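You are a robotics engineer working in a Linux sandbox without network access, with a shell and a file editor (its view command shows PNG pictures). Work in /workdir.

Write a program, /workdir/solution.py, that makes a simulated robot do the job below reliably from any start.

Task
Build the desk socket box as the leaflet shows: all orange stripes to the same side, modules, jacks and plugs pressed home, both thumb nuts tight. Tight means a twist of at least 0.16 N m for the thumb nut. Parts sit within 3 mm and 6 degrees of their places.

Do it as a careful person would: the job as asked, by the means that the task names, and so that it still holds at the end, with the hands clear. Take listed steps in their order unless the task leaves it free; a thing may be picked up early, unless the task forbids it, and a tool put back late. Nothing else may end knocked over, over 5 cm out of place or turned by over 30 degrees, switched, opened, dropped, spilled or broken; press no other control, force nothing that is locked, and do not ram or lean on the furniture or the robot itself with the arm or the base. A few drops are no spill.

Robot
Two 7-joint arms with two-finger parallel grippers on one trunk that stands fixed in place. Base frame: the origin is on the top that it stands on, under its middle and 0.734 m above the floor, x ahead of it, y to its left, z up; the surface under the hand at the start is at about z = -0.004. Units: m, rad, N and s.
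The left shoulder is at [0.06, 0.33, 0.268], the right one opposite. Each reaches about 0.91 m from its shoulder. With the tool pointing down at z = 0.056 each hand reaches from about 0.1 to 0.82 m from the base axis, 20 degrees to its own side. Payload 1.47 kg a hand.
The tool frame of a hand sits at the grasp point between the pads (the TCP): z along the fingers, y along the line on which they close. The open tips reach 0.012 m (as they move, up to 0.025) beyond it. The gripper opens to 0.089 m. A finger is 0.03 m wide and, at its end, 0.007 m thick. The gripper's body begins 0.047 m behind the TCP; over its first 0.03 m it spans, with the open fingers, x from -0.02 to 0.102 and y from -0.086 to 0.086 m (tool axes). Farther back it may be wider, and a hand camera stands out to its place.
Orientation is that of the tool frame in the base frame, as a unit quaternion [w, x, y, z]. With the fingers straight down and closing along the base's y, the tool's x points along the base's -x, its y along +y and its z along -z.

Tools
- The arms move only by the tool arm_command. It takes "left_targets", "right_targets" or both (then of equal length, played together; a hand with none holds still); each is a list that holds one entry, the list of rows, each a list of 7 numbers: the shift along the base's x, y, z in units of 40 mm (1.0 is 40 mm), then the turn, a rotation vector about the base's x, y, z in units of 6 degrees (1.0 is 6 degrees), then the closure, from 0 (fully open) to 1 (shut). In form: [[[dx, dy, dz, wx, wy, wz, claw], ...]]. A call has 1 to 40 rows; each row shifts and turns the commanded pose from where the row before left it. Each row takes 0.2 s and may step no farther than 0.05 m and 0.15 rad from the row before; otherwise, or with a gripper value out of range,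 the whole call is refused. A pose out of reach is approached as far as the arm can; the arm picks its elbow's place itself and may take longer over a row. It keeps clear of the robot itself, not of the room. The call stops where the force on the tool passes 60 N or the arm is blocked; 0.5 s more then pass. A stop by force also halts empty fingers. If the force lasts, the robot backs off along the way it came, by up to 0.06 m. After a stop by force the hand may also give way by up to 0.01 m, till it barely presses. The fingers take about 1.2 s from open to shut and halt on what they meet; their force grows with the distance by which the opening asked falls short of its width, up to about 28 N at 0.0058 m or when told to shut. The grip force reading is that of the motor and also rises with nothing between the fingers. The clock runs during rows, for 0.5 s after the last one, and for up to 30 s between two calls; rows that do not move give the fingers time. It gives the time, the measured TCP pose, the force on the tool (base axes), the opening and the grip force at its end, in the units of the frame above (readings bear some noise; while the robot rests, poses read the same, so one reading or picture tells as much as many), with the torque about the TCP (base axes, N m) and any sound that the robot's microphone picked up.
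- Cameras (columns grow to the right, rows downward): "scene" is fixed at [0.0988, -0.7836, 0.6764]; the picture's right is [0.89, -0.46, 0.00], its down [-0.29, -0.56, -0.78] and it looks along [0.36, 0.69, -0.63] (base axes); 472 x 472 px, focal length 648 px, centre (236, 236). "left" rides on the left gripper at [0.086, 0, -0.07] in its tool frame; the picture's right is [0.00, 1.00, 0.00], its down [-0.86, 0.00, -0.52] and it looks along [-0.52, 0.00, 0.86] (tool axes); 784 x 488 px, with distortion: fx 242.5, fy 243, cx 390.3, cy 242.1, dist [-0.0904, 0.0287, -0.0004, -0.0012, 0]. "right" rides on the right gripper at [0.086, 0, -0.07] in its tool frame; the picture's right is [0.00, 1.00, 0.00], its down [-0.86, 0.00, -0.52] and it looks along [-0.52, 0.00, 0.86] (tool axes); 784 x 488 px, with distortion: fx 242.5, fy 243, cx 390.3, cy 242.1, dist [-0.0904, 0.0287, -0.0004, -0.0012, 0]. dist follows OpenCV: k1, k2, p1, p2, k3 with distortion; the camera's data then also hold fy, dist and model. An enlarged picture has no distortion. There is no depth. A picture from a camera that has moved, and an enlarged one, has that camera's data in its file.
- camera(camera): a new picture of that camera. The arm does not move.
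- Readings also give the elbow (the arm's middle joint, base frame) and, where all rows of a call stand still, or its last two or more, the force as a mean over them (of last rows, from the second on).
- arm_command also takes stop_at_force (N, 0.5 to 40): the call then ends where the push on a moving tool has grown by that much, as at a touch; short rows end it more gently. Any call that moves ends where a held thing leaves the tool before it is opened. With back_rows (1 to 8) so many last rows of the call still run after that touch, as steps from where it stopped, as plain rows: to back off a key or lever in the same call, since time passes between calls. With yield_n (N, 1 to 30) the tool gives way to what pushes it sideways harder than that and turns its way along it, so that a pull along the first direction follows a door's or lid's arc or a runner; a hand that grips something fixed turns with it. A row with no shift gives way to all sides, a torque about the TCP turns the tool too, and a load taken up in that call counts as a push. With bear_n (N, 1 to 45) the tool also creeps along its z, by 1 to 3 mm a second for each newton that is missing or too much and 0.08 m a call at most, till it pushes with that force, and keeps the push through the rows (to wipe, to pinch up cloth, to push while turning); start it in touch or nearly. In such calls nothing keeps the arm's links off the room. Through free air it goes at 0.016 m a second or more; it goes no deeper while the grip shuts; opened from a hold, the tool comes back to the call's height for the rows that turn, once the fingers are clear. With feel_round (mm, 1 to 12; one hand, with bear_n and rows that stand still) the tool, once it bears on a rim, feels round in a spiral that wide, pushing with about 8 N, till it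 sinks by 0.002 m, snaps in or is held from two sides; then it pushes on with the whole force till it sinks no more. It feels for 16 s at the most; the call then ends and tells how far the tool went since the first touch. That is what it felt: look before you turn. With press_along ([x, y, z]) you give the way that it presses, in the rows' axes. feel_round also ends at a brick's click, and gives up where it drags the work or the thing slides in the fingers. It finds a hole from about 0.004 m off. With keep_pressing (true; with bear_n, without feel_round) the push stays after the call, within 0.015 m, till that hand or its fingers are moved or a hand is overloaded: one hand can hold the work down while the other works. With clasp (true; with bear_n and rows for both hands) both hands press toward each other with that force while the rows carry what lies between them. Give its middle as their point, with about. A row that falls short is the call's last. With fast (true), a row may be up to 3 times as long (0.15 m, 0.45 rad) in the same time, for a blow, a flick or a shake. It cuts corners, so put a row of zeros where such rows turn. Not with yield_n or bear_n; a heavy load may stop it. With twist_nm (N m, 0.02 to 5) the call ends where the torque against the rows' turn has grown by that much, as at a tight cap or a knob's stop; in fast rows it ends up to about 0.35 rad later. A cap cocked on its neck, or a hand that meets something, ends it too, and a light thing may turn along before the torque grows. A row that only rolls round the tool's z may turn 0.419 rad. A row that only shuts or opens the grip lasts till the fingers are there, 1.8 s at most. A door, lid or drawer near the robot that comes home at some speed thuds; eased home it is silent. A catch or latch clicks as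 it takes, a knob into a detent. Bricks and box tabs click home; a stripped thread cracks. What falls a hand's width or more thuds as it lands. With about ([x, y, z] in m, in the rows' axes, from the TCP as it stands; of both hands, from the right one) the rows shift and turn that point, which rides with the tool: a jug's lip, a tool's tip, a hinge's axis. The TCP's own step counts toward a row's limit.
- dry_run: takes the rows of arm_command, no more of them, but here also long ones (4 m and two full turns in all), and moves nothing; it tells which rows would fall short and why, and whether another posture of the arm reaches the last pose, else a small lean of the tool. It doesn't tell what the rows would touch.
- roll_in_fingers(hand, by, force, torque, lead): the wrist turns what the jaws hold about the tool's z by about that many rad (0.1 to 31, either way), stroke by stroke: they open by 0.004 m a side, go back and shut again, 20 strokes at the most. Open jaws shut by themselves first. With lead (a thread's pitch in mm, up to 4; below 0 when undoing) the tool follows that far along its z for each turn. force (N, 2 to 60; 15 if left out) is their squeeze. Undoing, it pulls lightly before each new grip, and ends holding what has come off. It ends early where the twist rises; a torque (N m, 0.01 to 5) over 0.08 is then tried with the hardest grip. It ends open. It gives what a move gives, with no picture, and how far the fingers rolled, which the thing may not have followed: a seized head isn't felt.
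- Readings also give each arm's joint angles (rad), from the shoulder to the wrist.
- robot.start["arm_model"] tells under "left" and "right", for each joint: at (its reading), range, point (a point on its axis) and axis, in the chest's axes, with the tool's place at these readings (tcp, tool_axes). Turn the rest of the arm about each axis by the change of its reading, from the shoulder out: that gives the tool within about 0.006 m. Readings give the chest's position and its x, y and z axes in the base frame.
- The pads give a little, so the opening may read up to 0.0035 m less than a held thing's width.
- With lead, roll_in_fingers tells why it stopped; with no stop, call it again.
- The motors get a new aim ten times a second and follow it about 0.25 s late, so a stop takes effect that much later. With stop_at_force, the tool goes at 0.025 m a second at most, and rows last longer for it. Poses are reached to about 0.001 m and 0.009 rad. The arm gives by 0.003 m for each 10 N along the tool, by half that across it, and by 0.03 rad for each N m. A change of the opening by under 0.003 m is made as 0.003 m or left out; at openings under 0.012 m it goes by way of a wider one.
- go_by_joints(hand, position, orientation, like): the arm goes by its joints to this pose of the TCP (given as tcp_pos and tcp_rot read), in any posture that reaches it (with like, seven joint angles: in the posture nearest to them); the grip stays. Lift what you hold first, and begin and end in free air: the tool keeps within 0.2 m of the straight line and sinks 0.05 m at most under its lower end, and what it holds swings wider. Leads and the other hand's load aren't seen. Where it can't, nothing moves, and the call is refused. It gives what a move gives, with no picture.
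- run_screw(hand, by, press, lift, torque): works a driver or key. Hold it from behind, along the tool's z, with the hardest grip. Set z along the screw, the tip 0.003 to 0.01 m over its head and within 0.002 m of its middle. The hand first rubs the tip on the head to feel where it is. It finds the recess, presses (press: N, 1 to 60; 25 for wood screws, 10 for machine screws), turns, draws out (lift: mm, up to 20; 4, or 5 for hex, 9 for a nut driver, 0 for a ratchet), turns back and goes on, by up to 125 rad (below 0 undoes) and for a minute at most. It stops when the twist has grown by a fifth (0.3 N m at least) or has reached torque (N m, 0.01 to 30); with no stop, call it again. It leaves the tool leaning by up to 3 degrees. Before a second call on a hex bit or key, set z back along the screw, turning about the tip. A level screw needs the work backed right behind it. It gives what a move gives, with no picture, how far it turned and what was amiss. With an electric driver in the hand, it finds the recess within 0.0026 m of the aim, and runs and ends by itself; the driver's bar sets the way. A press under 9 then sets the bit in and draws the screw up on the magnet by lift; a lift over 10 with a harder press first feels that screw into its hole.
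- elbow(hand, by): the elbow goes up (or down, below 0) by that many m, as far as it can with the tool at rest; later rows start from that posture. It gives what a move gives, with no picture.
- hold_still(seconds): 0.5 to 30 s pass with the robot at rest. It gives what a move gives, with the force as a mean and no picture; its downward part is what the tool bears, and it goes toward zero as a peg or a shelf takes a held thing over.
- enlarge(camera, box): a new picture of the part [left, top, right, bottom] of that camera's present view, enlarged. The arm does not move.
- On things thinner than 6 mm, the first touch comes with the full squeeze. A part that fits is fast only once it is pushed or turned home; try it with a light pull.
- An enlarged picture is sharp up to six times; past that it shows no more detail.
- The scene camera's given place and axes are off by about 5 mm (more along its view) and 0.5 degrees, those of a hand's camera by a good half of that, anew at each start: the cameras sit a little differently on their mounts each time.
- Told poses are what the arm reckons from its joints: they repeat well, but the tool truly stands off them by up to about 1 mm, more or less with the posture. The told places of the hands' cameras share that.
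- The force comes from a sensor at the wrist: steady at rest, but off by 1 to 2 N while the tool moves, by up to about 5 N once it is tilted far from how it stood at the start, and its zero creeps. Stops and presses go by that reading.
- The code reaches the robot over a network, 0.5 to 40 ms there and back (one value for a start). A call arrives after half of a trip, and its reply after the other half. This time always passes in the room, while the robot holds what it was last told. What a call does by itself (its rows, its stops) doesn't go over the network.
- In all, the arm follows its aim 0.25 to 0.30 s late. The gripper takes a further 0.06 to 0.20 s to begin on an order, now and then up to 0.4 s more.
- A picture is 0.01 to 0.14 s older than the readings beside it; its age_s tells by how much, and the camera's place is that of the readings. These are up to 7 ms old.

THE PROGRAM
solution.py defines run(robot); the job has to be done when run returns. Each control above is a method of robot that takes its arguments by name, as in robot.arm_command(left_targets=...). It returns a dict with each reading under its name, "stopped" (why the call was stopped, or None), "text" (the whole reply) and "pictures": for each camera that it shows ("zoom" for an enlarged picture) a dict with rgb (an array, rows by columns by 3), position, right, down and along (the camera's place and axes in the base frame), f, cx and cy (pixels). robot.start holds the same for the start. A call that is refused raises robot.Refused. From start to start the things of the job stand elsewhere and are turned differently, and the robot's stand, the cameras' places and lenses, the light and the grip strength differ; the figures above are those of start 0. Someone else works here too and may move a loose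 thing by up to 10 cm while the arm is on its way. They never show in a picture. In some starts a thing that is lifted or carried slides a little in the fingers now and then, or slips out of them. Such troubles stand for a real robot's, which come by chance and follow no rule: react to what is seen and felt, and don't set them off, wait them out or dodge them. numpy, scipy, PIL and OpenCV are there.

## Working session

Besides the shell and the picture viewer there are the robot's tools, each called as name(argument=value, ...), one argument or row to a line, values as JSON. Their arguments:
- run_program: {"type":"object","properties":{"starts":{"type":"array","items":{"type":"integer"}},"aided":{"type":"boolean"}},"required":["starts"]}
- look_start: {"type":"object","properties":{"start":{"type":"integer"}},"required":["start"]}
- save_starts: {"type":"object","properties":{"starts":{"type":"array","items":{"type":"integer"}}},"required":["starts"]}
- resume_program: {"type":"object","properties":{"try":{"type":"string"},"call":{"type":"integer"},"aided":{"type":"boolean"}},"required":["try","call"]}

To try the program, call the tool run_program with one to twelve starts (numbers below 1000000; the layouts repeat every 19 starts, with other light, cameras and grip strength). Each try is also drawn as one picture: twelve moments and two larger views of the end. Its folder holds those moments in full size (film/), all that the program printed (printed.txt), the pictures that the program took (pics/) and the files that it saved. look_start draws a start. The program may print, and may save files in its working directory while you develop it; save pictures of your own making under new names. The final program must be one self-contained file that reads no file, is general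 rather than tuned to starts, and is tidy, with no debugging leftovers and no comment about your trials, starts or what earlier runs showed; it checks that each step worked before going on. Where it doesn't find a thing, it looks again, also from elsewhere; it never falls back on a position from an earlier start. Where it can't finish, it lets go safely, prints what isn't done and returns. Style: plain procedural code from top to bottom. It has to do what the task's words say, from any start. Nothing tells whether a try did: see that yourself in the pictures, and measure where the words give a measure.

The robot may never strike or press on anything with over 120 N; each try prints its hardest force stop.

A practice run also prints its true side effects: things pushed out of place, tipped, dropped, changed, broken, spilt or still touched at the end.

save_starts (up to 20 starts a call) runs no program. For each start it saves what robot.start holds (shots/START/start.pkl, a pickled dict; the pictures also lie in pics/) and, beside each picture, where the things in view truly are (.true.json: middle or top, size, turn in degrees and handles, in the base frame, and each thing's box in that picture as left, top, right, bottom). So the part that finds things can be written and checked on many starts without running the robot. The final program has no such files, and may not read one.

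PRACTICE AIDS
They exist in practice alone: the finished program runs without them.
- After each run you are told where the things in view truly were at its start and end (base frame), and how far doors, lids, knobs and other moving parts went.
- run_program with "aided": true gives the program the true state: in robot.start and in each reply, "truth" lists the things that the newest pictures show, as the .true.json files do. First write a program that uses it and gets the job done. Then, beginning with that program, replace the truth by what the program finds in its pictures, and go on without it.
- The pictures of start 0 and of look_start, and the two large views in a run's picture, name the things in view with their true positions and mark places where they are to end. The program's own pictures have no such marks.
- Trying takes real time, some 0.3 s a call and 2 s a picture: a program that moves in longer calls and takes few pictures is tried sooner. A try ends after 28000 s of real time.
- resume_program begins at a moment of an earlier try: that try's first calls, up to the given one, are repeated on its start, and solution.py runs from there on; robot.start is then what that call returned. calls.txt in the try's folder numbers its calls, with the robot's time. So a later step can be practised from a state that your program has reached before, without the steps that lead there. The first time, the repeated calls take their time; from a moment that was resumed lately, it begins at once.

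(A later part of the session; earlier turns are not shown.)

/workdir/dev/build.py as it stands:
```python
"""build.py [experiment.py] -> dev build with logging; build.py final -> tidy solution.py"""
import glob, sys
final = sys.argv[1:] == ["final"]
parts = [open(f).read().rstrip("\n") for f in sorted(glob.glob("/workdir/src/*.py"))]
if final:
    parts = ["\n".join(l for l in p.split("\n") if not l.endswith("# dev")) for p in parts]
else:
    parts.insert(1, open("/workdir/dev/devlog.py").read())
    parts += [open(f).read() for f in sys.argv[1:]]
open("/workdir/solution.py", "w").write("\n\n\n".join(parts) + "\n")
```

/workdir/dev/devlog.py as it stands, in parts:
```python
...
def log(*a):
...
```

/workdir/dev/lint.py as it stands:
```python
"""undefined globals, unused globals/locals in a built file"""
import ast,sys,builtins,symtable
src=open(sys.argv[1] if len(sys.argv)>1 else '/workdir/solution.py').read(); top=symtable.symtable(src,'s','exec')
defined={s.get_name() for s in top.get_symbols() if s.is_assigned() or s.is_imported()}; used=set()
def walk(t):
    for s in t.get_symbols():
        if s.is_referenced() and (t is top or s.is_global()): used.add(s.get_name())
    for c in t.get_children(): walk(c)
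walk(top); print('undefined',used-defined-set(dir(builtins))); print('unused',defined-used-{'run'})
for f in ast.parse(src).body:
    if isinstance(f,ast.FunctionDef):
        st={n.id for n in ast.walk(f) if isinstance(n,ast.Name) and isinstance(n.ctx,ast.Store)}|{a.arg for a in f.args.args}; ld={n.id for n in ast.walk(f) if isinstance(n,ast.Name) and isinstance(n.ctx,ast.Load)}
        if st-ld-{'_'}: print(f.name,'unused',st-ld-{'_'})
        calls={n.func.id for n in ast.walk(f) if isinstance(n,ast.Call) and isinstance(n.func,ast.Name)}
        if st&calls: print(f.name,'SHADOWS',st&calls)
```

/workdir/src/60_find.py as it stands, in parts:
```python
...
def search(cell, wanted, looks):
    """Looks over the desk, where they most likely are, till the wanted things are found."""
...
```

View /workdir/v/a.png

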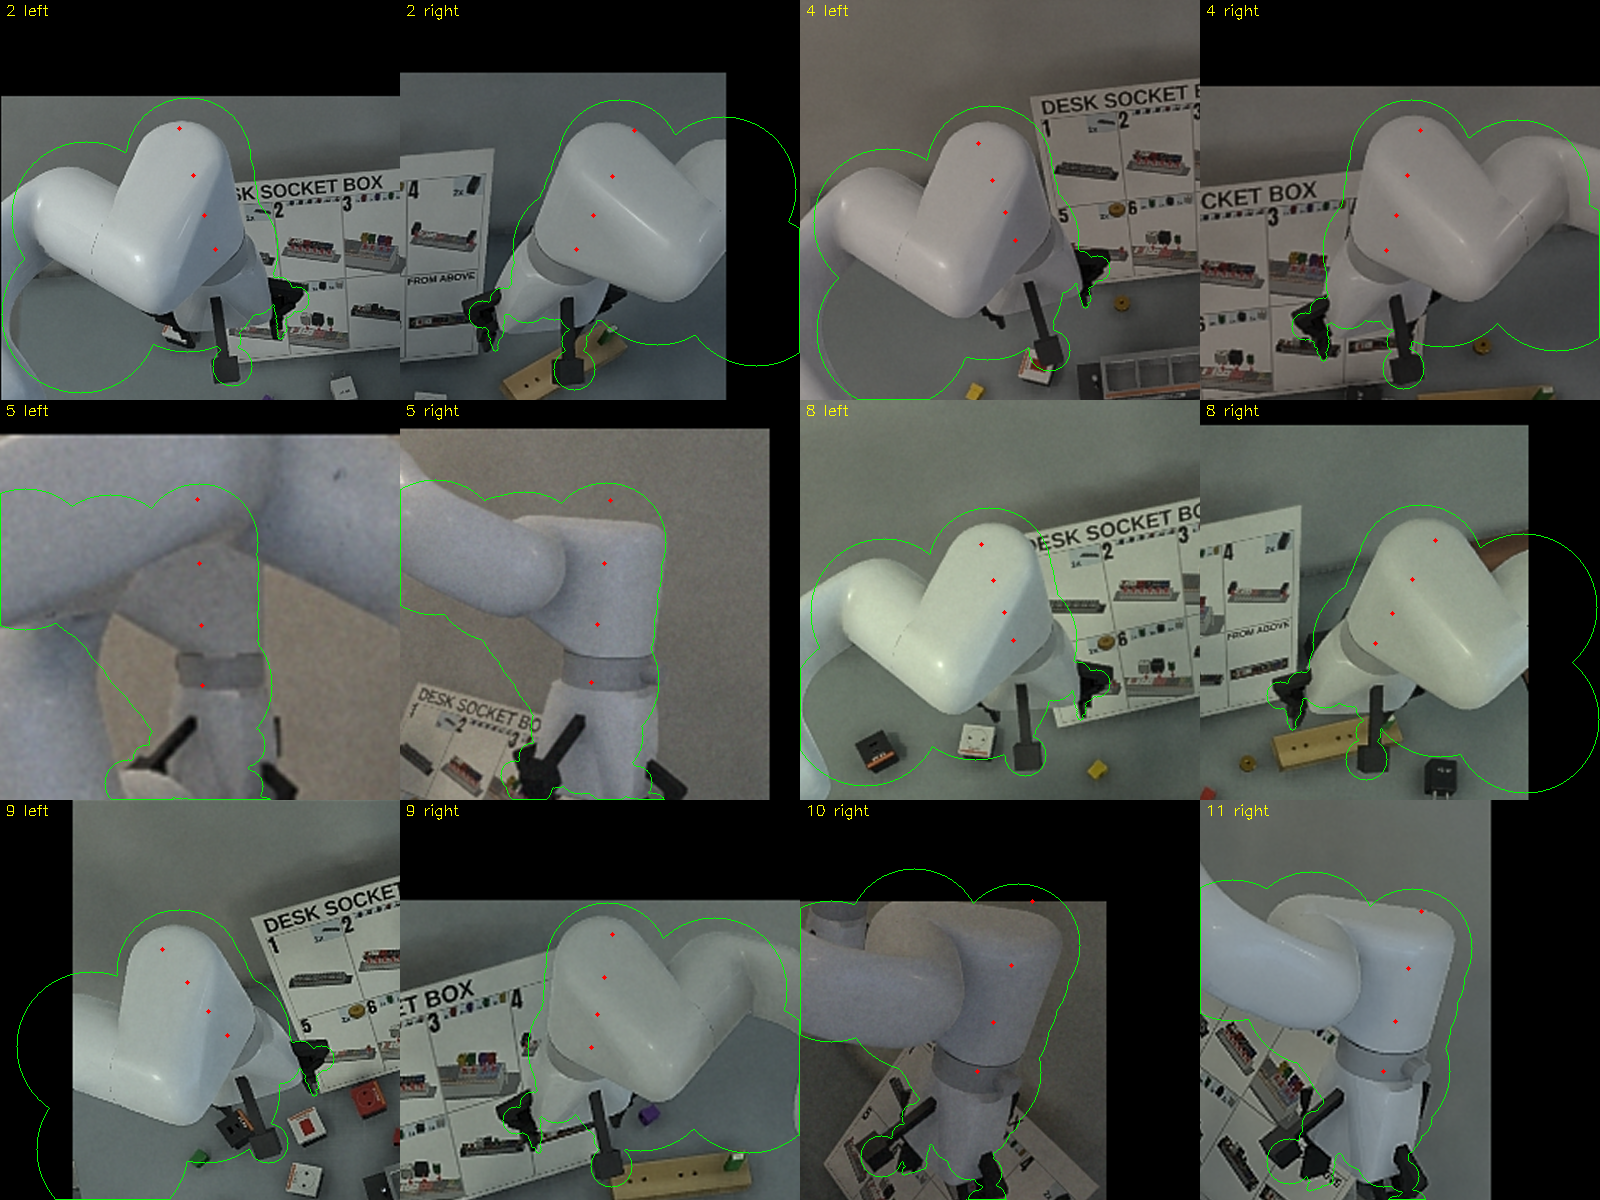

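```bash
cd /workdir && python3 dev/build.py dev/e_run.py && python3 dev/lint.py; df -h . | tail -1; free -m | head -2
```

```text
undefined set()
unused {'jack_shape', 'on_stud'}
/dev/vda        252G  7.1G   75G   9% /
               total        used        free      shared  buff/cache   available
Mem:            3984         411        3371          13         469        3573
```

run_program(
  starts=[77,78,80,81,69,70,72,46,48,56,55,90],
)

```text
start 77: the program ran to its end; ended at 1491 s after 926 calls; force stops 0; side effects: none; picture: runs/042_start77/film.png
truly, at the start (base frame, m): socket housing middle [0.335, -0.025, 0.026], turned -101.0 degrees; end cap middle [0.086, -0.188, 0.019], turned -5.0 degrees; end cap middle [0.161, -0.197, 0.019], turned -3.0 degrees; switch module middle [0.293, 0.284, 0.017], turned 110.0 degrees; socket module middle [0.204, 0.065, 0.015], turned -52.0 degrees; socket module middle [0.372, 0.437, 0.015], turned -97.0 degrees; charging module middle [0.556, 0.492, 0.015], turned 1.0 degrees; data module middle [0.368, 0.245, 0.015], turned 2.0 degrees; phone module middle [0.455, 0.218, 0.015], turned -120.0 degrees; network jack middle [0.597, 0.283, 0.007], turned 143.0 degrees; network jack middle [0.503, 0.375, 0.007], turned 51.0 degrees; network jack middle [0.125, 0.004, 0.007], turned -27.0 degrees; network jack middle [0.503, 0.138, 0.007], turned -63.0 degrees; tablet charger middle [0.429, -0.076, 0.012], turned -165.0 degrees; power adaptor middle [0.277, -0.294, 0.014], turned 64.0 degrees; stick light middle [0.384, -0.334, 0.038], turned -92.0 degrees
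truly, at the end (base frame, m): socket housing middle [0.333, -0.025, 0.026], turned -100.0 degrees; end cap middle [0.303, -0.188, 0.025], turned -100.0 degrees; end cap middle [0.363, 0.139, 0.025], turned 80.0 degrees; switch module middle [0.355, 0.093, 0.039], turned -101.0 degrees; socket module middle [0.346, 0.046, 0.037], turned -100.0 degrees; socket module middle [0.337, -0.001, 0.037], turned -100.0 degrees; charging module middle [0.329, -0.048, 0.037], turned -100.0 degrees; data module middle [0.32, -0.096, 0.037], turned -100.0 degrees; phone module middle [0.311, -0.143, 0.037], turned -101.0 degrees; network jack middle [0.324, -0.086, 0.05], turned 80.0 degrees; network jack middle [0.32, -0.106, 0.05], turned 80.0 degrees; network jack middle [0.315, -0.133, 0.05], turned -100.0 degrees; network jack middle [0.311, -0.153, 0.05], turned -100.0 degrees; tablet charger middle [0.348, 0.046, 0.065], turned 80.0 degrees; power adaptor middle [0.339, -0.001, 0.069], turned 80.0 degrees; stick light middle [0.336, -0.05, 0.067], turned 79.0 degrees
solution.py:1906: RuntimeWarning: invalid value encountered in arccos
  log("lined up", (inverse(cell.housing.pose @ seat) @ arm.tool @ arm.in_hand)[:3, 3] / MM, turn_between(cell.housing.pose @ seat, arm.tool @ arm.in_hand) / DEG, "lean", np.arccos(-arm.tool[2, 2]) / DEG)  # dev
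At the phone module: the phone module isn't where it was
At the phone module: the phone module isn't where it was
The socket box is built.

start 78: the program ran to its end; ended at 1523 s after 948 calls; force stops 0; side effects: none; picture: runs/042_start78/film.png
truly, at the start (base frame, m): socket housing middle [0.328, -0.137, 0.018], turned -91.0 degrees; end cap middle [0.352, -0.448, 0.011], turned 10.0 degrees; end cap middle [0.238, -0.452, 0.011], turned 74.0 degrees; switch module middle [0.582, 0.188, 0.009], turned 153.0 degrees; socket module middle [0.425, -0.214, 0.007], turned -104.0 degrees; socket module middle [0.38, 0.114, 0.007], turned 114.0 degrees; charging module middle [0.159, 0.193, 0.007], turned -56.0 degrees; data module middle [0.192, 0.06, 0.007], turned -180.0 degrees; phone module middle [0.271, 0.273, 0.007], turned -134.0 degrees; network jack middle [0.38, 0.191, 0.0], turned -111.0 degrees; network jack middle [0.294, 0.183, 0.0], turned -156.0 degrees; network jack middle [0.434, 0.05, 0.0], turned -127.0 degrees; network jack middle [0.399, -0.016, 0.0], turned -90.0 degrees; tablet charger middle [0.448, -0.073, 0.004], turned -80.0 degrees; power adaptor middle [0.187, -0.164, 0.006], turned 113.0 degrees; stick light middle [0.503, -0.487, 0.03], turned -66.0 degrees
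truly, at the end (base frame, m): socket housing middle [0.326, -0.135, 0.018], turned -92.0 degrees; end cap middle [0.333, 0.031, 0.017], turned 88.0 degrees; end cap middle [0.32, -0.301, 0.017], turned -92.0 degrees; switch module middle [0.331, -0.015, 0.031], turned -92.0 degrees; socket module middle [0.329, -0.063, 0.029], turned -92.0 degrees; socket module middle [0.327, -0.111, 0.029], turned -92.0 degrees; charging module middle [0.325, -0.159, 0.029], turned -92.0 degrees; data module middle [0.323, -0.207, 0.029], turned -92.0 degrees; phone module middle [0.321, -0.255, 0.029], turned -92.0 degrees; network jack middle [0.326, -0.197, 0.043], turned -92.0 degrees; network jack middle [0.325, -0.218, 0.044], turned -92.0 degrees; network jack middle [0.324, -0.245, 0.042], turned 88.0 degrees; network jack middle [0.323, -0.266, 0.042], turned 88.0 degrees; tablet charger middle [0.331, -0.063, 0.057], turned 88.0 degrees; power adaptor middle [0.329, -0.111, 0.061], turned -92.0 degrees; stick light middle [0.333, -0.159, 0.059], turned 88.0 degrees
The socket box is built.

start 80: the program ran to its end; ended at 1678 s after 1038 calls; force stops 3, the hardest at 60 N; side effects: none; picture: runs/042_start80/film.png
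truly, at the start (base frame, m): socket housing middle [0.362, 0.027, 0.025], turned -100.0 degrees; end cap middle [0.21, -0.07, 0.018], turned 156.0 degrees; end cap middle [0.253, -0.337, 0.018], turned -56.0 degrees; switch module middle [0.437, 0.26, 0.016], turned 150.0 degrees; socket module middle [0.651, 0.37, 0.014], turned 136.0 degrees; socket module middle [0.201, 0.392, 0.014], turned 115.0 degrees; charging module middle [0.249, 0.109, 0.014], turned -88.0 degrees; data module middle [0.576, 0.288, 0.014], turned 23.0 degrees; phone module middle [0.335, 0.447, 0.014], turned 121.0 degrees; network jack middle [0.428, 0.36, 0.007], turned 136.0 degrees; network jack middle [0.357, 0.332, 0.007], turned -5.0 degrees; network jack middle [0.424, -0.08, 0.007], turned 162.0 degrees; network jack middle [0.471, -0.029, 0.007], turned -7.0 degrees; tablet charger middle [0.191, -0.227, 0.011], turned -17.0 degrees; power adaptor middle [0.46, -0.127, 0.013], turned 152.0 degrees; stick light middle [0.405, -0.364, 0.037], turned -102.0 degrees
truly, at the end (base frame, m): socket housing middle [0.358, 0.029, 0.025], turned -99.0 degrees; end cap middle [0.332, -0.136, 0.024], turned -99.0 degrees; end cap middle [0.385, 0.192, 0.024], turned 81.0 degrees; switch module middle [0.377, 0.147, 0.038], turned -100.0 degrees; socket module middle [0.37, 0.1, 0.036], turned -99.0 degrees; socket module middle [0.362, 0.053, 0.036], turned -99.0 degrees; charging module middle [0.354, 0.005, 0.036], turned -99.0 degrees; data module middle [0.346, -0.042, 0.036], turned -99.0 degrees; phone module middle [0.339, -0.09, 0.036], turned -99.0 degrees; network jack middle [0.35, -0.032, 0.049], turned -99.0 degrees; network jack middle [0.347, -0.053, 0.049], turned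 81.0 degrees; network jack middle [0.342, -0.08, 0.049], turned -99.0 degrees; network jack middle [0.339, -0.1, 0.049], turned 81.0 degrees; tablet charger middle [0.372, 0.1, 0.064], turned -99.0 degrees; power adaptor middle [0.364, 0.052, 0.068], turned 81.0 degrees; stick light middle [0.362, 0.003, 0.067], turned -99.0 degrees
At the end cap: the end cap slipped out of the fingers
At the end cap: the end cap slipped out of the fingers
At the charger: the charger slipped out of the fingers
The socket box is built.

start 81: the program ran to its end; ended at 1718 s after 1080 calls; force stops 0; side effects: none; picture: runs/042_start81/film.png
truly, at the start (base frame, m): socket housing middle [0.283, -0.27, 0.023], turned -104.0 degrees; end cap middle [0.435, -0.677, 0.016], turned 21.0 degrees; end cap middle [0.21, -0.699, 0.016], turned -84.0 degrees; switch module middle [0.34, -0.024, 0.014], turned 1.0 degrees; socket module middle [0.43, -0.04, 0.012], turned -151.0 degrees; socket module middle [0.54, 0.054, 0.012], turned 75.0 degrees; charging module middle [0.175, -0.096, 0.012], turned 152.0 degrees; data module middle [0.199, 0.176, 0.012], turned 157.0 degrees; phone module middle [0.328, 0.13, 0.012], turned -153.0 degrees; network jack middle [0.207, -0.257, 0.004], turned 53.0 degrees; network jack middle [0.455, 0.048, 0.004], turned 170.0 degrees; network jack middle [0.25, -0.036, 0.004], turned -74.0 degrees; network jack middle [0.387, -0.277, 0.004], turned 53.0 degrees; tablet charger middle [0.197, -0.528, 0.009], turned -149.0 degrees; stick light middle [0.317, -0.57, 0.035], turned -114.0 degrees; thumb nut middle [0.421, -0.188, 0.003], turned -61.0 degrees
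truly, at the end (base frame, m): socket housing middle [0.322, -0.19, 0.023], turned -87.0 degrees; end cap middle [0.314, -0.023, 0.022], turned 93.0 degrees; end cap middle [0.331, -0.355, 0.022], turned -87.0 degrees; switch module middle [0.316, -0.07, 0.036], turned -87.0 degrees; socket module middle [0.318, -0.118, 0.034], turned -87.0 degrees; socket module middle [0.321, -0.166, 0.034], turned -87.0 degrees; charging module middle [0.323, -0.213, 0.034], turned -87.0 degrees; data module middle [0.326, -0.261, 0.034], turned -87.0 degrees; phone module middle [0.328, -0.309, 0.034], turned -87.0 degrees; network jack middle [0.327, -0.251, 0.047], turned -87.0 degrees; network jack middle [0.328, -0.272, 0.047], turned 93.0 degrees; network jack middle [0.33, -0.299, 0.047], turned -87.0 degrees; network jack middle [0.331, -0.32, 0.047], turned 93.0 degrees; tablet charger middle [0.32, -0.118, 0.062], turned -87.0 degrees; power adaptor middle [0.323, -0.165, 0.066], turned -87.0 degrees; stick light middle [0.331, -0.213, 0.065], turned -87.0 degrees
At the thumb nut: the thumb nut didn't go in
The socket box is built.

start 69: the program ran to its end; ended at 1527 s after 945 calls; force stops 0; side effects: none; picture: runs/042_start69/film.png
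truly, at the start (base frame, m): socket housing middle [0.285, -0.006, 0.025], turned -73.0 degrees; end cap middle [0.351, -0.249, 0.018], turned 34.0 degrees; end cap middle [0.385, -0.374, 0.018], turned -139.0 degrees; switch module middle [0.411, 0.367, 0.016], turned 142.0 degrees; socket module middle [0.167, 0.517, 0.014], turned 53.0 degrees; socket module middle [0.187, 0.262, 0.014], turned -63.0 degrees; charging module middle [0.103, -0.022, 0.014], turned 158.0 degrees; data module middle [0.333, 0.356, 0.014], turned 39.0 degrees; phone module middle [0.397, 0.489, 0.014], turned -167.0 degrees; network jack middle [0.139, 0.147, 0.007], turned 124.0 degrees; network jack middle [0.347, 0.144, 0.007], turned 8.0 degrees; network jack middle [0.187, -0.082, 0.007], turned -86.0 degrees; network jack middle [0.266, 0.219, 0.007], turned -101.0 degrees; tablet charger middle [0.178, 0.013, 0.011], turned 97.0 degrees; power adaptor middle [0.481, -0.192, 0.013], turned -179.0 degrees; stick light middle [0.467, -0.333, 0.037], turned -75.0 degrees
truly, at the end (base frame, m): socket housing middle [0.288, 0.0, 0.025], turned -72.0 degrees; end cap middle [0.238, 0.158, 0.024], turned 107.0 degrees; end cap middle [0.339, -0.159, 0.024], turned -73.0 degrees; switch module middle [0.252, 0.114, 0.038], turned -72.0 degrees; socket module middle [0.266, 0.068, 0.037], turned -72.0 degrees; socket module middle [0.281, 0.023, 0.037], turned -72.0 degrees; charging module middle [0.295, -0.023, 0.037], turned -72.0 degrees; data module middle [0.31, -0.069, 0.037], turned -72.0 degrees; phone module middle [0.324, -0.115, 0.037], turned -72.0 degrees; network jack middle [0.309, -0.058, 0.05], turned -72.0 degrees; network jack middle [0.315, -0.078, 0.05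], turned 108.0 degrees; network jack middle [0.323, -0.104, 0.05], turned -72.0 degrees; network jack middle [0.33, -0.124, 0.05], turned -72.0 degrees; tablet charger middle [0.268, 0.069, 0.064], turned 108.0 degrees; power adaptor middle [0.283, 0.024, 0.068], turned 108.0 degrees; stick light middle [0.303, -0.021, 0.066], turned 107.0 degrees
At the purple jack: the purple jack isn't where it was
At the adaptor: the fingers missed the adaptor
The socket box is built.

start 70: the program ran to its end; ended at 1606 s after 977 calls; force stops 2, the hardest at 60 N; side effects: none; picture: runs/042_start70/film.png
truly, at the start (base frame, m): socket housing middle [0.321, -0.001, 0.023], turned -85.0 degrees; end cap middle [0.306, -0.243, 0.016], turned 166.0 degrees; end cap middle [0.44, -0.457, 0.016], turned -90.0 degrees; switch module middle [0.128, 0.108, 0.014], turned -37.0 degrees; socket module middle [0.43, 0.35, 0.012], turned -137.0 degrees; socket module middle [0.248, 0.316, 0.012], turned 53.0 degrees; charging module middle [0.567, 0.342, 0.012], turned 116.0 degrees; data module middle [0.33, 0.388, 0.012], turned 171.0 degrees; phone module middle [0.246, 0.468, 0.012], turned 158.0 degrees; network jack middle [0.215, 0.246, 0.004], turned -69.0 degrees; network jack middle [0.315, 0.285, 0.004], turned -165.0 degrees; network jack middle [0.166, 0.031, 0.004], turned -133.0 degrees; network jack middle [0.36, 0.24, 0.004], turned -70.0 degrees; tablet charger middle [0.101, -0.141, 0.009], turned 42.0 degrees; power adaptor middle [0.4, -0.122, 0.014], turned -25.0 degrees; stick light middle [0.463, -0.36, 0.035], turned -80.0 degrees
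truly, at the end (base frame, m): socket housing middle [0.324, -0.012, 0.023], turned -85.0 degrees; end cap middle [0.31, 0.154, 0.022], turned 95.0 degrees; end cap middle [0.338, -0.177, 0.022], turned -85.0 degrees; switch module middle [0.314, 0.108, 0.036], turned -85.0 degrees; socket module middle [0.318, 0.06, 0.034], turned -85.0 degrees; socket module middle [0.322, 0.012, 0.034], turned -85.0 degrees; charging module middle [0.326, -0.036, 0.034], turned -85.0 degrees; data module middle [0.33, -0.084, 0.034], turned -85.0 degrees; phone module middle [0.334, -0.131, 0.034], turned -85.0 degrees; network jack middle [0.331, -0.073, 0.047], turned -85.0 degrees; network jack middle [0.333, -0.094, 0.047], turned -85.0 degrees; network jack middle [0.335, -0.121, 0.047], turned -85.0 degrees; network jack middle [0.337, -0.142, 0.047], turned 95.0 degrees; tablet charger middle [0.32, 0.06, 0.062], turned 95.0 degrees; power adaptor middle [0.324, 0.012, 0.066], turned 95.0 degrees; stick light middle [0.334, -0.035, 0.064], turned -85.0 degrees
At the charger: found no clear way for the right arm
The socket box is built.

start 72: the program ran to its end; ended at 1559 s after 953 calls; force stops 0; side effects: none; picture: runs/042_start72/film.png
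truly, at the start (base frame, m): socket housing middle [0.354, -0.03, 0.021], turned 102.0 degrees; end cap middle [0.362, -0.341, 0.014], turned -162.0 degrees; end cap middle [0.554, -0.332, 0.014], turned 18.0 degrees; switch module middle [0.429, 0.494, 0.012], turned 172.0 degrees; socket module middle [0.359, 0.293, 0.01], turned -157.0 degrees; socket module middle [0.441, 0.0, 0.01], turned 119.0 degrees; charging module middle [0.445, 0.111, 0.01], turned -66.0 degrees; data module middle [0.541, 0.286, 0.01], turned 59.0 degrees; phone module middle [0.227, 0.327, 0.01], turned 86.0 degrees; network jack middle [0.359, 0.221, 0.003], turned 30.0 degrees; network jack middle [0.153, 0.195, 0.003], turned 101.0 degrees; network jack middle [0.492, -0.064, 0.003], turned 46.0 degrees; network jack middle [0.481, 0.223, 0.003], turned 139.0 degrees; tablet charger middle [0.199, -0.309, 0.007], turned -19.0 degrees; power adaptor middle [0.261, -0.514, 0.009], turned 25.0 degrees; stick light middle [0.489, -0.381, 0.033], turned -83.0 degrees
truly, at the end (base frame, m): socket housing middle [0.351, -0.035, 0.021], turned 102.0 degrees; end cap middle [0.387, -0.197, 0.02], turned -76.0 degrees; end cap middle [0.316, 0.128, 0.02], turned 102.0 degrees; switch module middle [0.377, -0.152, 0.034], turned 102.0 degrees; socket module middle [0.366, -0.105, 0.032], turned 102.0 degrees; socket module middle [0.356, -0.058, 0.032], turned 102.0 degrees; charging module middle [0.346, -0.011, 0.032], turned 102.0 degrees; data module middle [0.336, 0.036, 0.032], turned 102.0 degrees; phone module middle [0.326, 0.083, 0.032], turned 102.0 degrees; network jack middle [0.336, 0.025, 0.045], turned -78.0 degrees; network jack middle [0.332, 0.046, 0.045], turned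 102.0 degrees; network jack middle [0.326, 0.072, 0.045], turned -78.0 degrees; network jack middle [0.321, 0.092, 0.045], turned -78.0 degrees; power adaptor middle [0.354, -0.058, 0.064], turned 102.0 degrees; stick light middle [0.338, -0.013, 0.062], turned 102.0 degrees; thumb nut middle [0.385, -0.19, 0.047], turned -93.0 degrees
At the white socket module: the white socket module isn't where it was
At the charger: the charger slipped out of the fingers
The socket box is built.

start 46: the program ran to its end; ended at 1705 s after 1025 calls; force stops 1, the hardest at 60 N; side effects: none; picture: runs/042_start46/film.png
truly, at the start (base frame, m): socket housing middle [0.305, -0.117, 0.025], turned -79.0 degrees; end cap middle [0.237, -0.334, 0.018], turned 51.0 degrees; end cap middle [0.642, -0.427, 0.018], turned 9.0 degrees; switch module middle [0.238, 0.125, 0.015], turned -78.0 degrees; socket module middle [0.463, 0.16, 0.014], turned -100.0 degrees; socket module middle [0.185, 0.235, 0.014], turned 28.0 degrees; charging module middle [0.457, 0.306, 0.014], turned -62.0 degrees; data module middle [0.347, 0.348, 0.014], turned -148.0 degrees; phone module middle [0.134, 0.05, 0.014], turned 7.0 degrees; network jack middle [0.415, -0.013, 0.006], turned 133.0 degrees; network jack middle [0.343, 0.102, 0.006], turned -54.0 degrees; network jack middle [0.315, 0.201, 0.006], turned 0.0 degrees; network jack middle [0.402, -0.215, 0.006], turned 144.0 degrees; tablet charger middle [0.339, -0.43, 0.011], turned 175.0 degrees; power adaptor middle [0.403, -0.567, 0.013], turned 80.0 degrees; stick light middle [0.493, -0.488, 0.036], turned -80.0 degrees
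truly, at the end (base frame, m): socket housing middle [0.297, -0.112, 0.025], turned -82.0 degrees; end cap middle [0.273, 0.053, 0.024], turned 99.0 degrees; end cap middle [0.321, -0.277, 0.024], turned -82.0 degrees; switch module middle [0.28, 0.006, 0.037], turned -82.0 degrees; socket module middle [0.287, -0.041, 0.036], turned -82.0 degrees; socket module middle [0.294, -0.089, 0.036], turned -82.0 degrees; charging module middle [0.301, -0.136, 0.036], turned -82.0 degrees; data module middle [0.307, -0.184, 0.036], turned -82.0 degrees; phone module middle [0.314, -0.231, 0.036], turned -82.0 degrees; network jack middle [0.308, -0.173, 0.049], turned 98.0 degrees; network jack middle [0.311, -0.194, 0.049], turned 98.0 degrees; network jack middle [0.315, -0.22, 0.049], turned -81.0 degrees; network jack middle [0.318, -0.241, 0.049], turned 98.0 degrees; tablet charger middle [0.289, -0.041, 0.063], turned -82.0 degrees; power adaptor middle [0.296, -0.088, 0.067], turned -82.0 degrees; stick light middle [0.309, -0.135, 0.066], turned -81.0 degrees
solution.py:1906: RuntimeWarning: invalid value encountered in arccos
  log("lined up", (inverse(cell.housing.pose @ seat) @ arm.tool @ arm.in_hand)[:3, 3] / MM, turn_between(cell.housing.pose @ seat, arm.tool @ arm.in_hand) / DEG, "lean", np.arccos(-arm.tool[2, 2]) / DEG)  # dev
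At the purple jack: the right arm didn't arrive: None
At the thumb nut: the right arm didn't arrive: None
The socket box is built.

start 48: the program ran to its end; ended at 1519 s after 969 calls; force stops 0; side effects: none; picture: runs/042_start48/film.png
truly, at the start (base frame, m): socket housing middle [0.34, -0.217, 0.022], turned 89.0 degrees; end cap middle [0.146, -0.431, 0.015], turned -150.0 degrees; end cap middle [0.234, -0.655, 0.015], turned -157.0 degrees; switch module middle [0.251, 0.021, 0.013], turned -13.0 degrees; socket module middle [0.49, 0.211, 0.011], turned -114.0 degrees; socket module middle [0.437, 0.106, 0.011], turned -69.0 degrees; charging module middle [0.368, 0.121, 0.011], turned -88.0 degrees; data module middle [0.444, 0.003, 0.011], turned -108.0 degrees; phone module middle [0.121, 0.045, 0.011], turned 101.0 degrees; network jack middle [0.258, -0.232, 0.003], turned -33.0 degrees; network jack middle [0.424, -0.27, 0.003], turned 40.0 degrees; network jack middle [0.572, -0.482, 0.003], turned -158.0 degrees; network jack middle [0.466, -0.317, 0.003], turned 84.0 degrees; tablet charger middle [0.353, -0.536, 0.008], turned 77.0 degrees; power adaptor middle [0.423, -0.654, 0.01], turned 102.0 degrees; stick light middle [0.439, -0.569, 0.034], turned -92.0 degrees
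truly, at the end (base frame, m): socket housing middle [0.341, -0.214, 0.022], turned 89.0 degrees; end cap middle [0.337, -0.379, 0.021], turned -92.0 degrees; end cap middle [0.346, -0.047, 0.021], turned 89.0 degrees; switch module middle [0.338, -0.333, 0.035], turned 89.0 degrees; socket module middle [0.339, -0.286, 0.033], turned 89.0 degrees; socket module middle [0.341, -0.238, 0.033], turned 89.0 degrees; charging module middle [0.342, -0.19, 0.033], turned 89.0 degrees; data module middle [0.343, -0.142, 0.033], turned 89.0 degrees; phone module middle [0.344, -0.094, 0.033], turned 88.0 degrees; network jack middle [0.341, -0.152, 0.046], turned 89.0 degrees; network jack middle [0.341, -0.131, 0.046], turned -91.0 degrees; network jack middle [0.342, -0.104, 0.046], turned -92.0 degrees; network jack middle [0.343, -0.083, 0.046], turned -92.0 degrees; tablet charger middle [0.337, -0.285, 0.061], turned -91.0 degrees; power adaptor middle [0.339, -0.237, 0.065], turned -91.0 degrees; stick light middle [0.334, -0.189, 0.063], turned -92.0 degrees
The socket box is built.

start 56: the program ran to its end; ended at 1569 s after 944 calls; force stops 0; side effects: none; picture: runs/042_start56/film.png
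truly, at the start (base frame, m): socket housing middle [0.357, -0.16, 0.022], turned -87.0 degrees; end cap middle [0.265, -0.466, 0.015], turned -25.0 degrees; end cap middle [0.258, -0.242, 0.015], turned -68.0 degrees; switch module middle [0.344, 0.243, 0.012], turned 17.0 degrees; socket module middle [0.482, -0.095, 0.011], turned 72.0 degrees; socket module middle [0.301, 0.157, 0.011], turned -76.0 degrees; charging module middle [0.243, 0.242, 0.011], turned 165.0 degrees; data module middle [0.436, 0.407, 0.011], turned 58.0 degrees; phone module middle [0.138, 0.078, 0.011], turned -168.0 degrees; network jack middle [0.462, 0.1, 0.003], turned 110.0 degrees; network jack middle [0.48, 0.214, 0.003], turned 87.0 degrees; network jack middle [0.466, -0.002, 0.003], turned 171.0 degrees; network jack middle [0.225, -0.107, 0.003], turned -150.0 degrees; tablet charger middle [0.662, -0.398, 0.008], turned -133.0 degrees; power adaptor middle [0.459, -0.165, 0.01], turned 21.0 degrees; stick light middle [0.501, -0.466, 0.033], turned -83.0 degrees
truly, at the end (base frame, m): socket housing middle [0.355, -0.16, 0.022], turned -88.0 degrees; end cap middle [0.362, -0.327, 0.021], turned -87.0 degrees; end cap middle [0.349, 0.005, 0.021], turned 92.0 degrees; switch module middle [0.35, -0.04, 0.034], turned -88.0 degrees; socket module middle [0.352, -0.088, 0.033], turned -87.0 degrees; socket module middle [0.354, -0.136, 0.033], turned -88.0 degrees; charging module middle [0.356, -0.184, 0.033], turned -88.0 degrees; data module middle [0.358, -0.232, 0.033], turned -88.0 degrees; phone module middle [0.36, -0.28, 0.033], turned -88.0 degrees; network jack middle [0.359, -0.222, 0.046], turned 92.0 degrees; network jack middle [0.36, -0.243, 0.046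], turned 92.0 degrees; network jack middle [0.361, -0.27, 0.046], turned -88.0 degrees; network jack middle [0.362, -0.291, 0.046], turned -88.0 degrees; tablet charger middle [0.354, -0.089, 0.06], turned -87.0 degrees; power adaptor middle [0.356, -0.136, 0.064], turned 92.0 degrees; stick light middle [0.364, -0.184, 0.063], turned -88.0 degrees
The socket box is built.

start 55: the program ran to its end; ended at 1485 s after 941 calls; force stops 1, the hardest at 60 N; side effects: none; picture: runs/042_start55/film.png
truly, at the start (base frame, m): socket housing middle [0.299, 0.056, 0.019], turned -102.0 degrees; end cap middle [0.205, 0.187, 0.012], turned -103.0 degrees; end cap middle [0.26, -0.191, 0.012], turned -113.0 degrees; switch module middle [0.494, 0.351, 0.009], turned -108.0 degrees; socket module middle [0.115, 0.179, 0.008], turned 141.0 degrees; socket module middle [0.399, 0.369, 0.008], turned -24.0 degrees; charging module middle [0.192, 0.419, 0.008], turned -87.0 degrees; data module middle [0.457, 0.478, 0.008], turned 61.0 degrees; phone module middle [0.438, 0.2, 0.008], turned -8.0 degrees; network jack middle [0.382, 0.291, 0.0], turned -127.0 degrees; network jack middle [0.348, 0.394, 0.0], turned -63.0 degrees; network jack middle [0.384, -0.085, 0.0], turned 8.0 degrees; network jack middle [0.569, 0.27, 0.0], turned 166.0 degrees; power adaptor middle [0.413, -0.344, 0.007], turned -176.0 degrees; stick light middle [0.315, -0.302, 0.03], turned -104.0 degrees; thumb nut middle [0.213, 0.039, -0.001], turned 27.0 degrees
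truly, at the end (base frame, m): socket housing middle [0.297, 0.057, 0.019], turned -102.0 degrees; end cap middle [0.332, 0.22, 0.018], turned 77.0 degrees; end cap middle [0.262, -0.106, 0.018], turned -102.0 degrees; switch module middle [0.322, 0.174, 0.031], turned -102.0 degrees; socket module middle [0.312, 0.127, 0.03], turned -102.0 degrees; socket module middle [0.302, 0.08, 0.03], turned -102.0 degrees; charging module middle [0.292, 0.033, 0.03], turned -102.0 degrees; data module middle [0.282, -0.014, 0.03], turned -102.0 degrees; phone module middle [0.272, -0.061, 0.03], turned -102.0 degrees; network jack middle [0.286, -0.004, 0.043], turned -102.0 degrees; network jack middle [0.282, -0.025, 0.043], turned 78.0 degrees; network jack middle [0.276, -0.051, 0.043], turned 78.0 degrees; network jack middle [0.272, -0.071, 0.043], turned 78.0 degrees; tablet charger middle [0.314, 0.127, 0.058], turned -102.0 degrees; power adaptor middle [0.304, 0.08, 0.061], turned -102.0 degrees; stick light middle [0.3, 0.03, 0.06], turned 78.0 degrees
At the white socket module: the white socket module isn't where it was
At the charger: found no clear way for the right arm
The socket box is built.

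start 90: the program ran to its end; ended at 1851 s after 1131 calls; force stops 0; side effects: none; picture: runs/042_start90/film.png
truly, at the start (base frame, m): socket housing middle [0.191, -0.153, 0.02], turned -99.0 degrees; end cap middle [0.303, -0.307, 0.013], turned 89.0 degrees; end cap middle [0.407, -0.622, 0.013], turned 129.0 degrees; switch module middle [0.583, 0.144, 0.011], turned 30.0 degrees; socket module middle [0.207, 0.122, 0.009], turned -176.0 degrees; socket module middle [0.305, 0.307, 0.009], turned 123.0 degrees; charging module middle [0.342, 0.054, 0.009], turned 104.0 degrees; data module middle [0.447, 0.062, 0.009], turned 132.0 degrees; phone module middle [0.321, 0.173, 0.009], turned 130.0 degrees; network jack middle [0.338, -0.19, 0.002], turned -89.0 degrees; network jack middle [0.452, 0.187, 0.002], turned -174.0 degrees; network jack middle [0.41, -0.184, 0.002], turned -153.0 degrees; network jack middle [0.342, -0.143, 0.002], turned -92.0 degrees; tablet charger middle [0.208, -0.467, 0.006], turned -111.0 degrees; power adaptor middle [0.29, -0.425, 0.013], turned 95.0 degrees; stick light middle [0.405, -0.523, 0.032], turned -83.0 degrees
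truly, at the end (base frame, m): socket housing middle [0.277, -0.012, 0.02], turned -87.0 degrees; end cap middle [0.269, 0.154, 0.019], turned 93.0 degrees; end cap middle [0.286, -0.178, 0.019], turned -87.0 degrees; switch module middle [0.271, 0.108, 0.033], turned -87.0 degrees; socket module middle [0.274, 0.06, 0.032], turned -87.0 degrees; socket module middle [0.276, 0.012, 0.032], turned -87.0 degrees; charging module middle [0.278, -0.036, 0.032], turned -87.0 degrees; data module middle [0.281, -0.083, 0.032], turned -87.0 degrees; phone module middle [0.283, -0.131, 0.032], turned -87.0 degrees; network jack middle [0.282, -0.073, 0.045], turned 93.0 degrees; network jack middle [0.283, -0.094, 0.045], turned -87.0 degrees; network jack middle [0.285, -0.121, 0.045], turned -87.0 degrees; network jack middle [0.286, -0.142, 0.045], turned -87.0 degrees; tablet charger middle [0.276, 0.061, 0.059], turned -87.0 degrees; power adaptor middle [0.278, 0.013, 0.063], turned 93.0 degrees; stick light middle [0.286, -0.035, 0.061], turned -88.0 degrees
At the thumb nut: the thumb nut isn't where it was
At the charger: the charger didn't go in
At the charger: the charger didn't go in
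The socket box is built.
```

```bash
cd /workdir && cp -r src src_042; grep -n "===== \(yellow\|green\|purple\|red\) jack\|===== end cap" runs/042_start78/log.txt; t=$(grep "===== yellow jack" runs/042_start78/log.txt | head -1 | awk '{print int($1)}'); dev/T 042_start78 $t $((t+260)) 170
```

```text
451: 443.2 ===== yellow jack
500: 513.8 ===== green jack
548: 590.7 ===== purple jack
592: 655.5 ===== red jack
643: 723.8 ===== end cap
669: 758.5 ===== end cap
443.2 ===== yellow jack
443.2 plan yellow jack 5.56 direct 7.74 here 0.49 there 0.50
451.5 inspect yellow jack -> yellow jack 0.99 0.99 0.99 [-0.01 -0.10 0.45] [-0.89 0.36 -0.02] {p57,58}
457.9 gripped yellow jack 18.9 of 19.0 off [-0.02 0.32 -0.69] [0.13 -0.09 0.38] [0.2 0. 0.5] 27.9
459.3 load yellow jack 0.89 [0.41 -0.00 0.50] [-0.00 -0.01 0.] or 0.88 [0.04 -0.00 0.96] -0.14 {p59}
464.2 load yellow jack 0.82 [0.01 0.01 0.12] [0.02 -0.10 -0.00] or 0.99 [-0.94 0.00 1.22] -1.53 {p60}
464.2 SLID
468.4 >> stopped in row 15 TOUCH {p61}
468.4 put down yellow jack -0.54 [0. 0.1 0.6]
470.7 plan yellow jack 0.87 direct 0.87 here 0.37 there 0.50
481.9 inspect yellow jack -> yellow jack 0.92 0.92 0.92 [0.32 -0.25 -0.41] [0.07 0.10 -0.00] {p62,63}
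487.1 gripped yellow jack 16.7 of 17.0 off [-0.01 0.51 -0.60] [-0.12 -0.40 -0.06] [-0.1 -0.1 0.] 27.9
488.4 load yellow jack 0.88 [-0.37 -0.01 -0.26] [0.03 0.00 -0.00] or 0.79 [-0.88 0.06 0.20] -0.18 {p64}
493.0 load yellow jack 0.79 [-0.03 0.01 0.02] [0.00 -0.04 -0.] or 0.82 [-0.45 0.07 0.43] 1.36 {p65}
493.0 seat seen 0.90 [-0.93 -0.45 0.18] -0.08 {p66}
495.8 lined up [-0.37 -0.69 20.11] [-0.03 -0.10 0.20] lean 0.45
498.5 inserted [0.08 0.92 7.01] [1.8 0.3 2.]
504.9 >> stopped in row 8 TOUCH
504.9 press touch [0.31 0.21 6.44] [0. 0.2 -0.1]
506.3 pressed [0.3 0.2 -1.3] [-1.2 -0.3 6.4] 0.0 [-0.80 -0.29 -4.5] 0.85
507.6 >> heard: snap
507.6 pressed [0. -0.1 -4.9] [1.6 0.5 6.2] 0.0 [-2.51 -1.04 -9.] 2.71
510.4 >> stopped in row 7 TOUCH
510.4 press touch [0.51 0.31 1.44] [-0.2 -0.1 0.5]
513.8 ===== green jack
513.8 plan green jack 6.41 direct 10.17 here 0.85 there 0.93
524.3 inspect green jack -> green jack 0.80 0.80 0.80 [0.20 0.13 0.08] [0.39 -0.70 -0.04] {p67,68}
530.5 gripped green jack 19.2 of 19.0 off [0.57 -0.73 -0.36] [0.29 0.26 -0.38] [0.2 0.1 0.6] 28.0
531.9 load green jack 0.59 [0.11 -0.00 0.02] [-0.02 -0.10 0.00] or 0.97 [0.15 0.05 4.00] 14.13 {p69}
531.9 SLID
537.5 load green jack 0.91 [0.03 -0.01 0.12] [0.00 -0.04 -0.00] or 1.0 [-0.58 -0.00 1.45] 1.87 {p70}
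541.8 put down green jack -2.97 [-0.3 0.3 2.7] {p71}
544.0 plan green jack 1.41 direct 1.41 here 0.37 there 0.93
556.4 inspect green jack -> green jack 0.91 0.91 0.91 [-0.13 0.04 0.19] [0.19 0.25 -0.01] {p72,73}
562.4 gripped green jack 18.9 of 19.0 off [-0.18 -0.5 -0.23] [0.01 0.12 0.06] [0.1 0.1 0.] 27.8
563.7 load green jack 0.89 [0.01 0.05 -0.00] [-0.02 -0.03 0.01] or 0.88 [0.11 0.09 -0.12] -0.11 {p74}
570.5 load green jack 0.85 [0.09 -0.00 -0.03] [0.06 0.12 -0.00] or 0.84 [0.67 0.02 -0.63] -0.27 {p75}
570.5 seat seen 0.89 [0.33 -0.29 0.35] 0.03 {p76}
572.5 lined up [0.54 0.42 19.32] [-0.13 -0.10 -0.27] lean 5.02
575.0 inserted [-0.50 -0.08 6.13] [1.3 0.8 3.]
581.9 >> stopped in row 9 TOUCH
581.9 press touch [-0.12 -0.69 5.96] [0.1 0.2 0.3]
583.2 pressed [0. -0.1 -1.1] [-1.5 -0.5 6.7] 0.0 [-0.78 -0.22 -4.5] 0.81
584.5 >> heard: snap
584.5 pressed [-0.8 -0.3 -4.6] [-0.6 -0.4 7.9] 0.0 [-2.37 -0.69 -9.] 2.47
587.3 >> stopped in row 6 TOUCH
587.3 press touch [0.07 -0.39 1.66] [-0.4 -0.2 0.5]
590.7 ===== purple jack
590.7 plan purple jack 6.44 direct 9.36 here 0.49 there 0.90
597.4 inspect purple jack -> purple jack 0.77 0.77 0.77 [-0.06 -0.03 -0.01] [-0.05 0.06 0.01] {p77,78}
603.7 gripped purple jack 19.2 of 19.0 off [0.50 -0.19 -0.25] [0.05 0.15 0.15] [0.1 0.1 0.1] 28.3
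605.1 load purple jack 0.64 [-0.16 -0.01 -0.26] [-0.02 -0.04 0.] or 0.61 [-0.59 -0.15 0.37] -1.45 {p79}
610.7 load purple jack 0.73 [0.06 0.02 -0.01] [0.00 -0.00 0.02] or 0.75 [0.39 0.01 -0.10] -1.08 {p80}
615.3 >> stopped in row 15 TOUCH {p81}
615.3 put down purple jack -0.54 [0.2 -0.1 0.7]
617.7 plan purple jack 1.35 direct 1.35 here 0.37 there 0.90
622.7 inspect purple jack -> purple jack 0.83 0.83 0.83 [0.05 0.03 0.06] [0.03 -0.01 0.07] {p82,83}
628.3 gripped purple jack 18.9 of 19.0 off [-0.25 -0.20 -1.15] [0.16 -0.02 -0.14] [0.1 0.1 0.4] 28.4
629.6 load purple jack 0.89 [-0.19 0.05 -0.10] [0.16 0.01 -0.01] or 0.88 [-0.64 0.10 0.39] 0.53 {p84}
635.3 load purple jack 0.75 [0.02 -0.02 -0.01] [0.10 0.20 -0.01] or 0.76 [-0.40 -0.24 0.48] 0.93 {p85}
635.3 seat seen 0.93 [-0.28 0.01 0.51] -0.04 {p86}
637.3 lined up [0.08 -0.25 18.38] [0.15 -0.08 0.13] lean 4.78
639.8 inserted [0.38 -0.43 6.68] [2.1 1.3 2.1]
646.7 >> stopped in row 9 TOUCH
646.7 press touch [0.88 -0.01 5.30] [0. 0. 0.1]
648.0 pressed [-0.4 -0.2 -1.] [-0.4 -2.8 6.1] 0.0 [-0.86 -0.26 -4.5] 0.9
649.3 >> heard: snap
649.3 pressed [-0.6 -0.6 -5.2] [-0.5 1.1 7.] 0.0 [-1.51 -1.73 -9.] 1.96
652.1 >> stopped in row 7 TOUCH
652.1 press touch [-0.32 0.38 0.10] [-0.5 -0.1 0.6]
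655.5 ===== red jack
655.5 plan red jack 6.94 direct 7.91 here 0.49 there 1.27
662.0 inspect red jack -> red jack 0.89 0.89 0.89 [0.10 -0.18 -0.65] [0.78 0.02 0.28] {p87,88}
667.4 gripped red jack 18.9 of 19.0 off [-0.17 -0.38 0.32] [-0.18 -0.23 -0.09] [0. 0.1 0.5] 27.6
668.8 load red jack 0.89 [0.31 0.02 0.32] [0.04 0.00 -0.01] or 0.88 [0.41 0.01 0.28] -0.10 {p89}
675.5 load red jack 0.85 [-0.04 -0.01 0.01] [0.02 0.03 -0.01] or 0.87 [-0.25 0.00 0.18] 0.92 {p90}
679.8 >> stopped in row 15 TOUCH {p91}
679.8 put down red jack -0.15 [-0.1 -0.2 0.5]
682.0 plan red jack 1.78 direct 1.78 here 0.37 there 1.27
688.2 inspect red jack -> red jack 0.82 0.82 0.82 [-0.11 0.03 0.01] [0.45 0.31 -0.06] {p92,93}
694.0 gripped red jack 18.9 of 19.0 off [0.28 0.09 -0.26] [0.08 -0.15 -0.14] [0. -0.1 0.3] 27.9
695.5 load red jack 0.90 [-0.10 0.03 -0.05] [0.00 -0.14 0.00] or 0.90 [-0.11 0.05 -0.05] -0.41 {p94}
699.1 load red jack 0.90 [0.07 0.03 -0.04] [0.03 0.02 0.] or 0.83 [0.30 0.03 -0.42] 0.97 {p95}
699.1 seat seen 0.81 [0.25 0.10 0.35] 0.12 {p96}
701.3 lined up [-0.55 0.33 18.80] [0.10 -0.00 0.28] lean 4.94
```

```bash
cd /workdir && cat > dev/tw.py <<'EOF'
import sys, glob, re
for run in sys.argv[1:]:
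    for d in sorted(glob.glob("/workdir/runs/%s_start*" % run)):
        try: L = open(d + "/log.txt").read().split("\n")
        except Exception: continue
        out = []
        for l in L:
            m = re.search(r"stroke ([\d.]+) True (\S+) ", l)
            if m: out.append("S%.0f@%.1f" % (float(m.group(1)), float(m.group(2))))
            m = re.search(r"wrench (\S+) (\S+)", l)
            if m: out.append("%.0f" % (100*float(m.group(2))))
            if "tightened" in l: out.append(l.split()[2]+" |")
        if out: print(d.split("/")[-1], " ".join(out))
EOF
python3 dev/tw.py 042; grep -H "passed its limit\|leant\|blocked\|pop\|thud\|crack" runs/042_*/log.txt | cut -c10-190; dev/E 042 0 12
```

```text
042_start46 S202@0.8 22 27 True | S0@0.1 19 25 29 True |
042_start48 S195@0.4 4 1 -1 -3 6 17 25 26 True | S8@0.3 -8 5 19 24 31 True |
042_start55 S172@0.4 7 4 4 19 21 23 30 True | S8@0.2 5 18 23 24 30 True |
042_start56 S188@-0.6 17 26 34 True | S8@0.1 5 13 12 26 True |
042_start69 S188@0.3 -1 10 21 21 26 True | S22@0.1 15 10 10 6 3 -9 3 18 28 True |
042_start70 S180@0.1 23 33 True | S52@0.2 8 8 2 19 31 True |
042_start72 S188@0.6 33 True | S60@-0.1 21 25 23 17 17 9 18 28 True |
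042_start77 S218@0.2 15 18 22 25 32 True | S52@0.3 3 -1 -4 12 26 True |
042_start78 S158@0.4 27 True | S8@0.1 22 28 True |
042_start80 S165@-0.1 -3 0 19 23 30 True | S0@0.3 13 12 11 2 5 2 -2 -10 2 14 22 22 28 True |
042_start81 S188@0.5 -0 13 21 26 29 True | S22@0.2 14 10 10 9 6 -0 -6 9 24 26 20 32 True |
042_start90 S172@0.8 10 18 22 18 14 11 4 16 18 30 True | S52@0.3 10 12 5 22 31 True |
start46/log.txt: 524.9   >> heard: snap | stopped in row 4 (left hand): the force on the tool passed its limit at 60 N (the readings are from after the stop); the commanded pose is 
start55/log.txt: 448.5   >> heard: snap | stopped in row 4 (left hand): the force on the tool passed its limit at 60 N (the readings are from after the stop); the commanded pose is 
start70/log.txt: 540.4   >> heard: snap | stopped in row 4 (left hand): the force on the tool passed its limit at 60 N (the readings are from after the stop); the commanded pose is 
start70/log.txt: 698.2   >> heard: snap | stopped in row 4 (left hand): the force on the tool passed its limit at 60 N (the readings are from after the stop); the commanded pose is 
start72/log.txt:1354.3   >> heard: thud | stopped (left hand): the held thing left the tool; the commanded pose is now the measured one
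start80/log.txt: 568.5   >> heard: snap | stopped in row 2 (left hand): the force on the tool passed its limit at 60 N (the readings are from after the stop); the commanded pose is 
start80/log.txt: 672.0   >> heard: snap | stopped in row 4 (left hand): the force on the tool passed its limit at 60 N (the readings are from after the stop); the commanded pose is 
start80/log.txt:1611.0   >> heard: snap | stopped in row 4 (left hand): the force on the tool passed its limit at 60 N (the readings are from after the stop); the commanded pose is 
```

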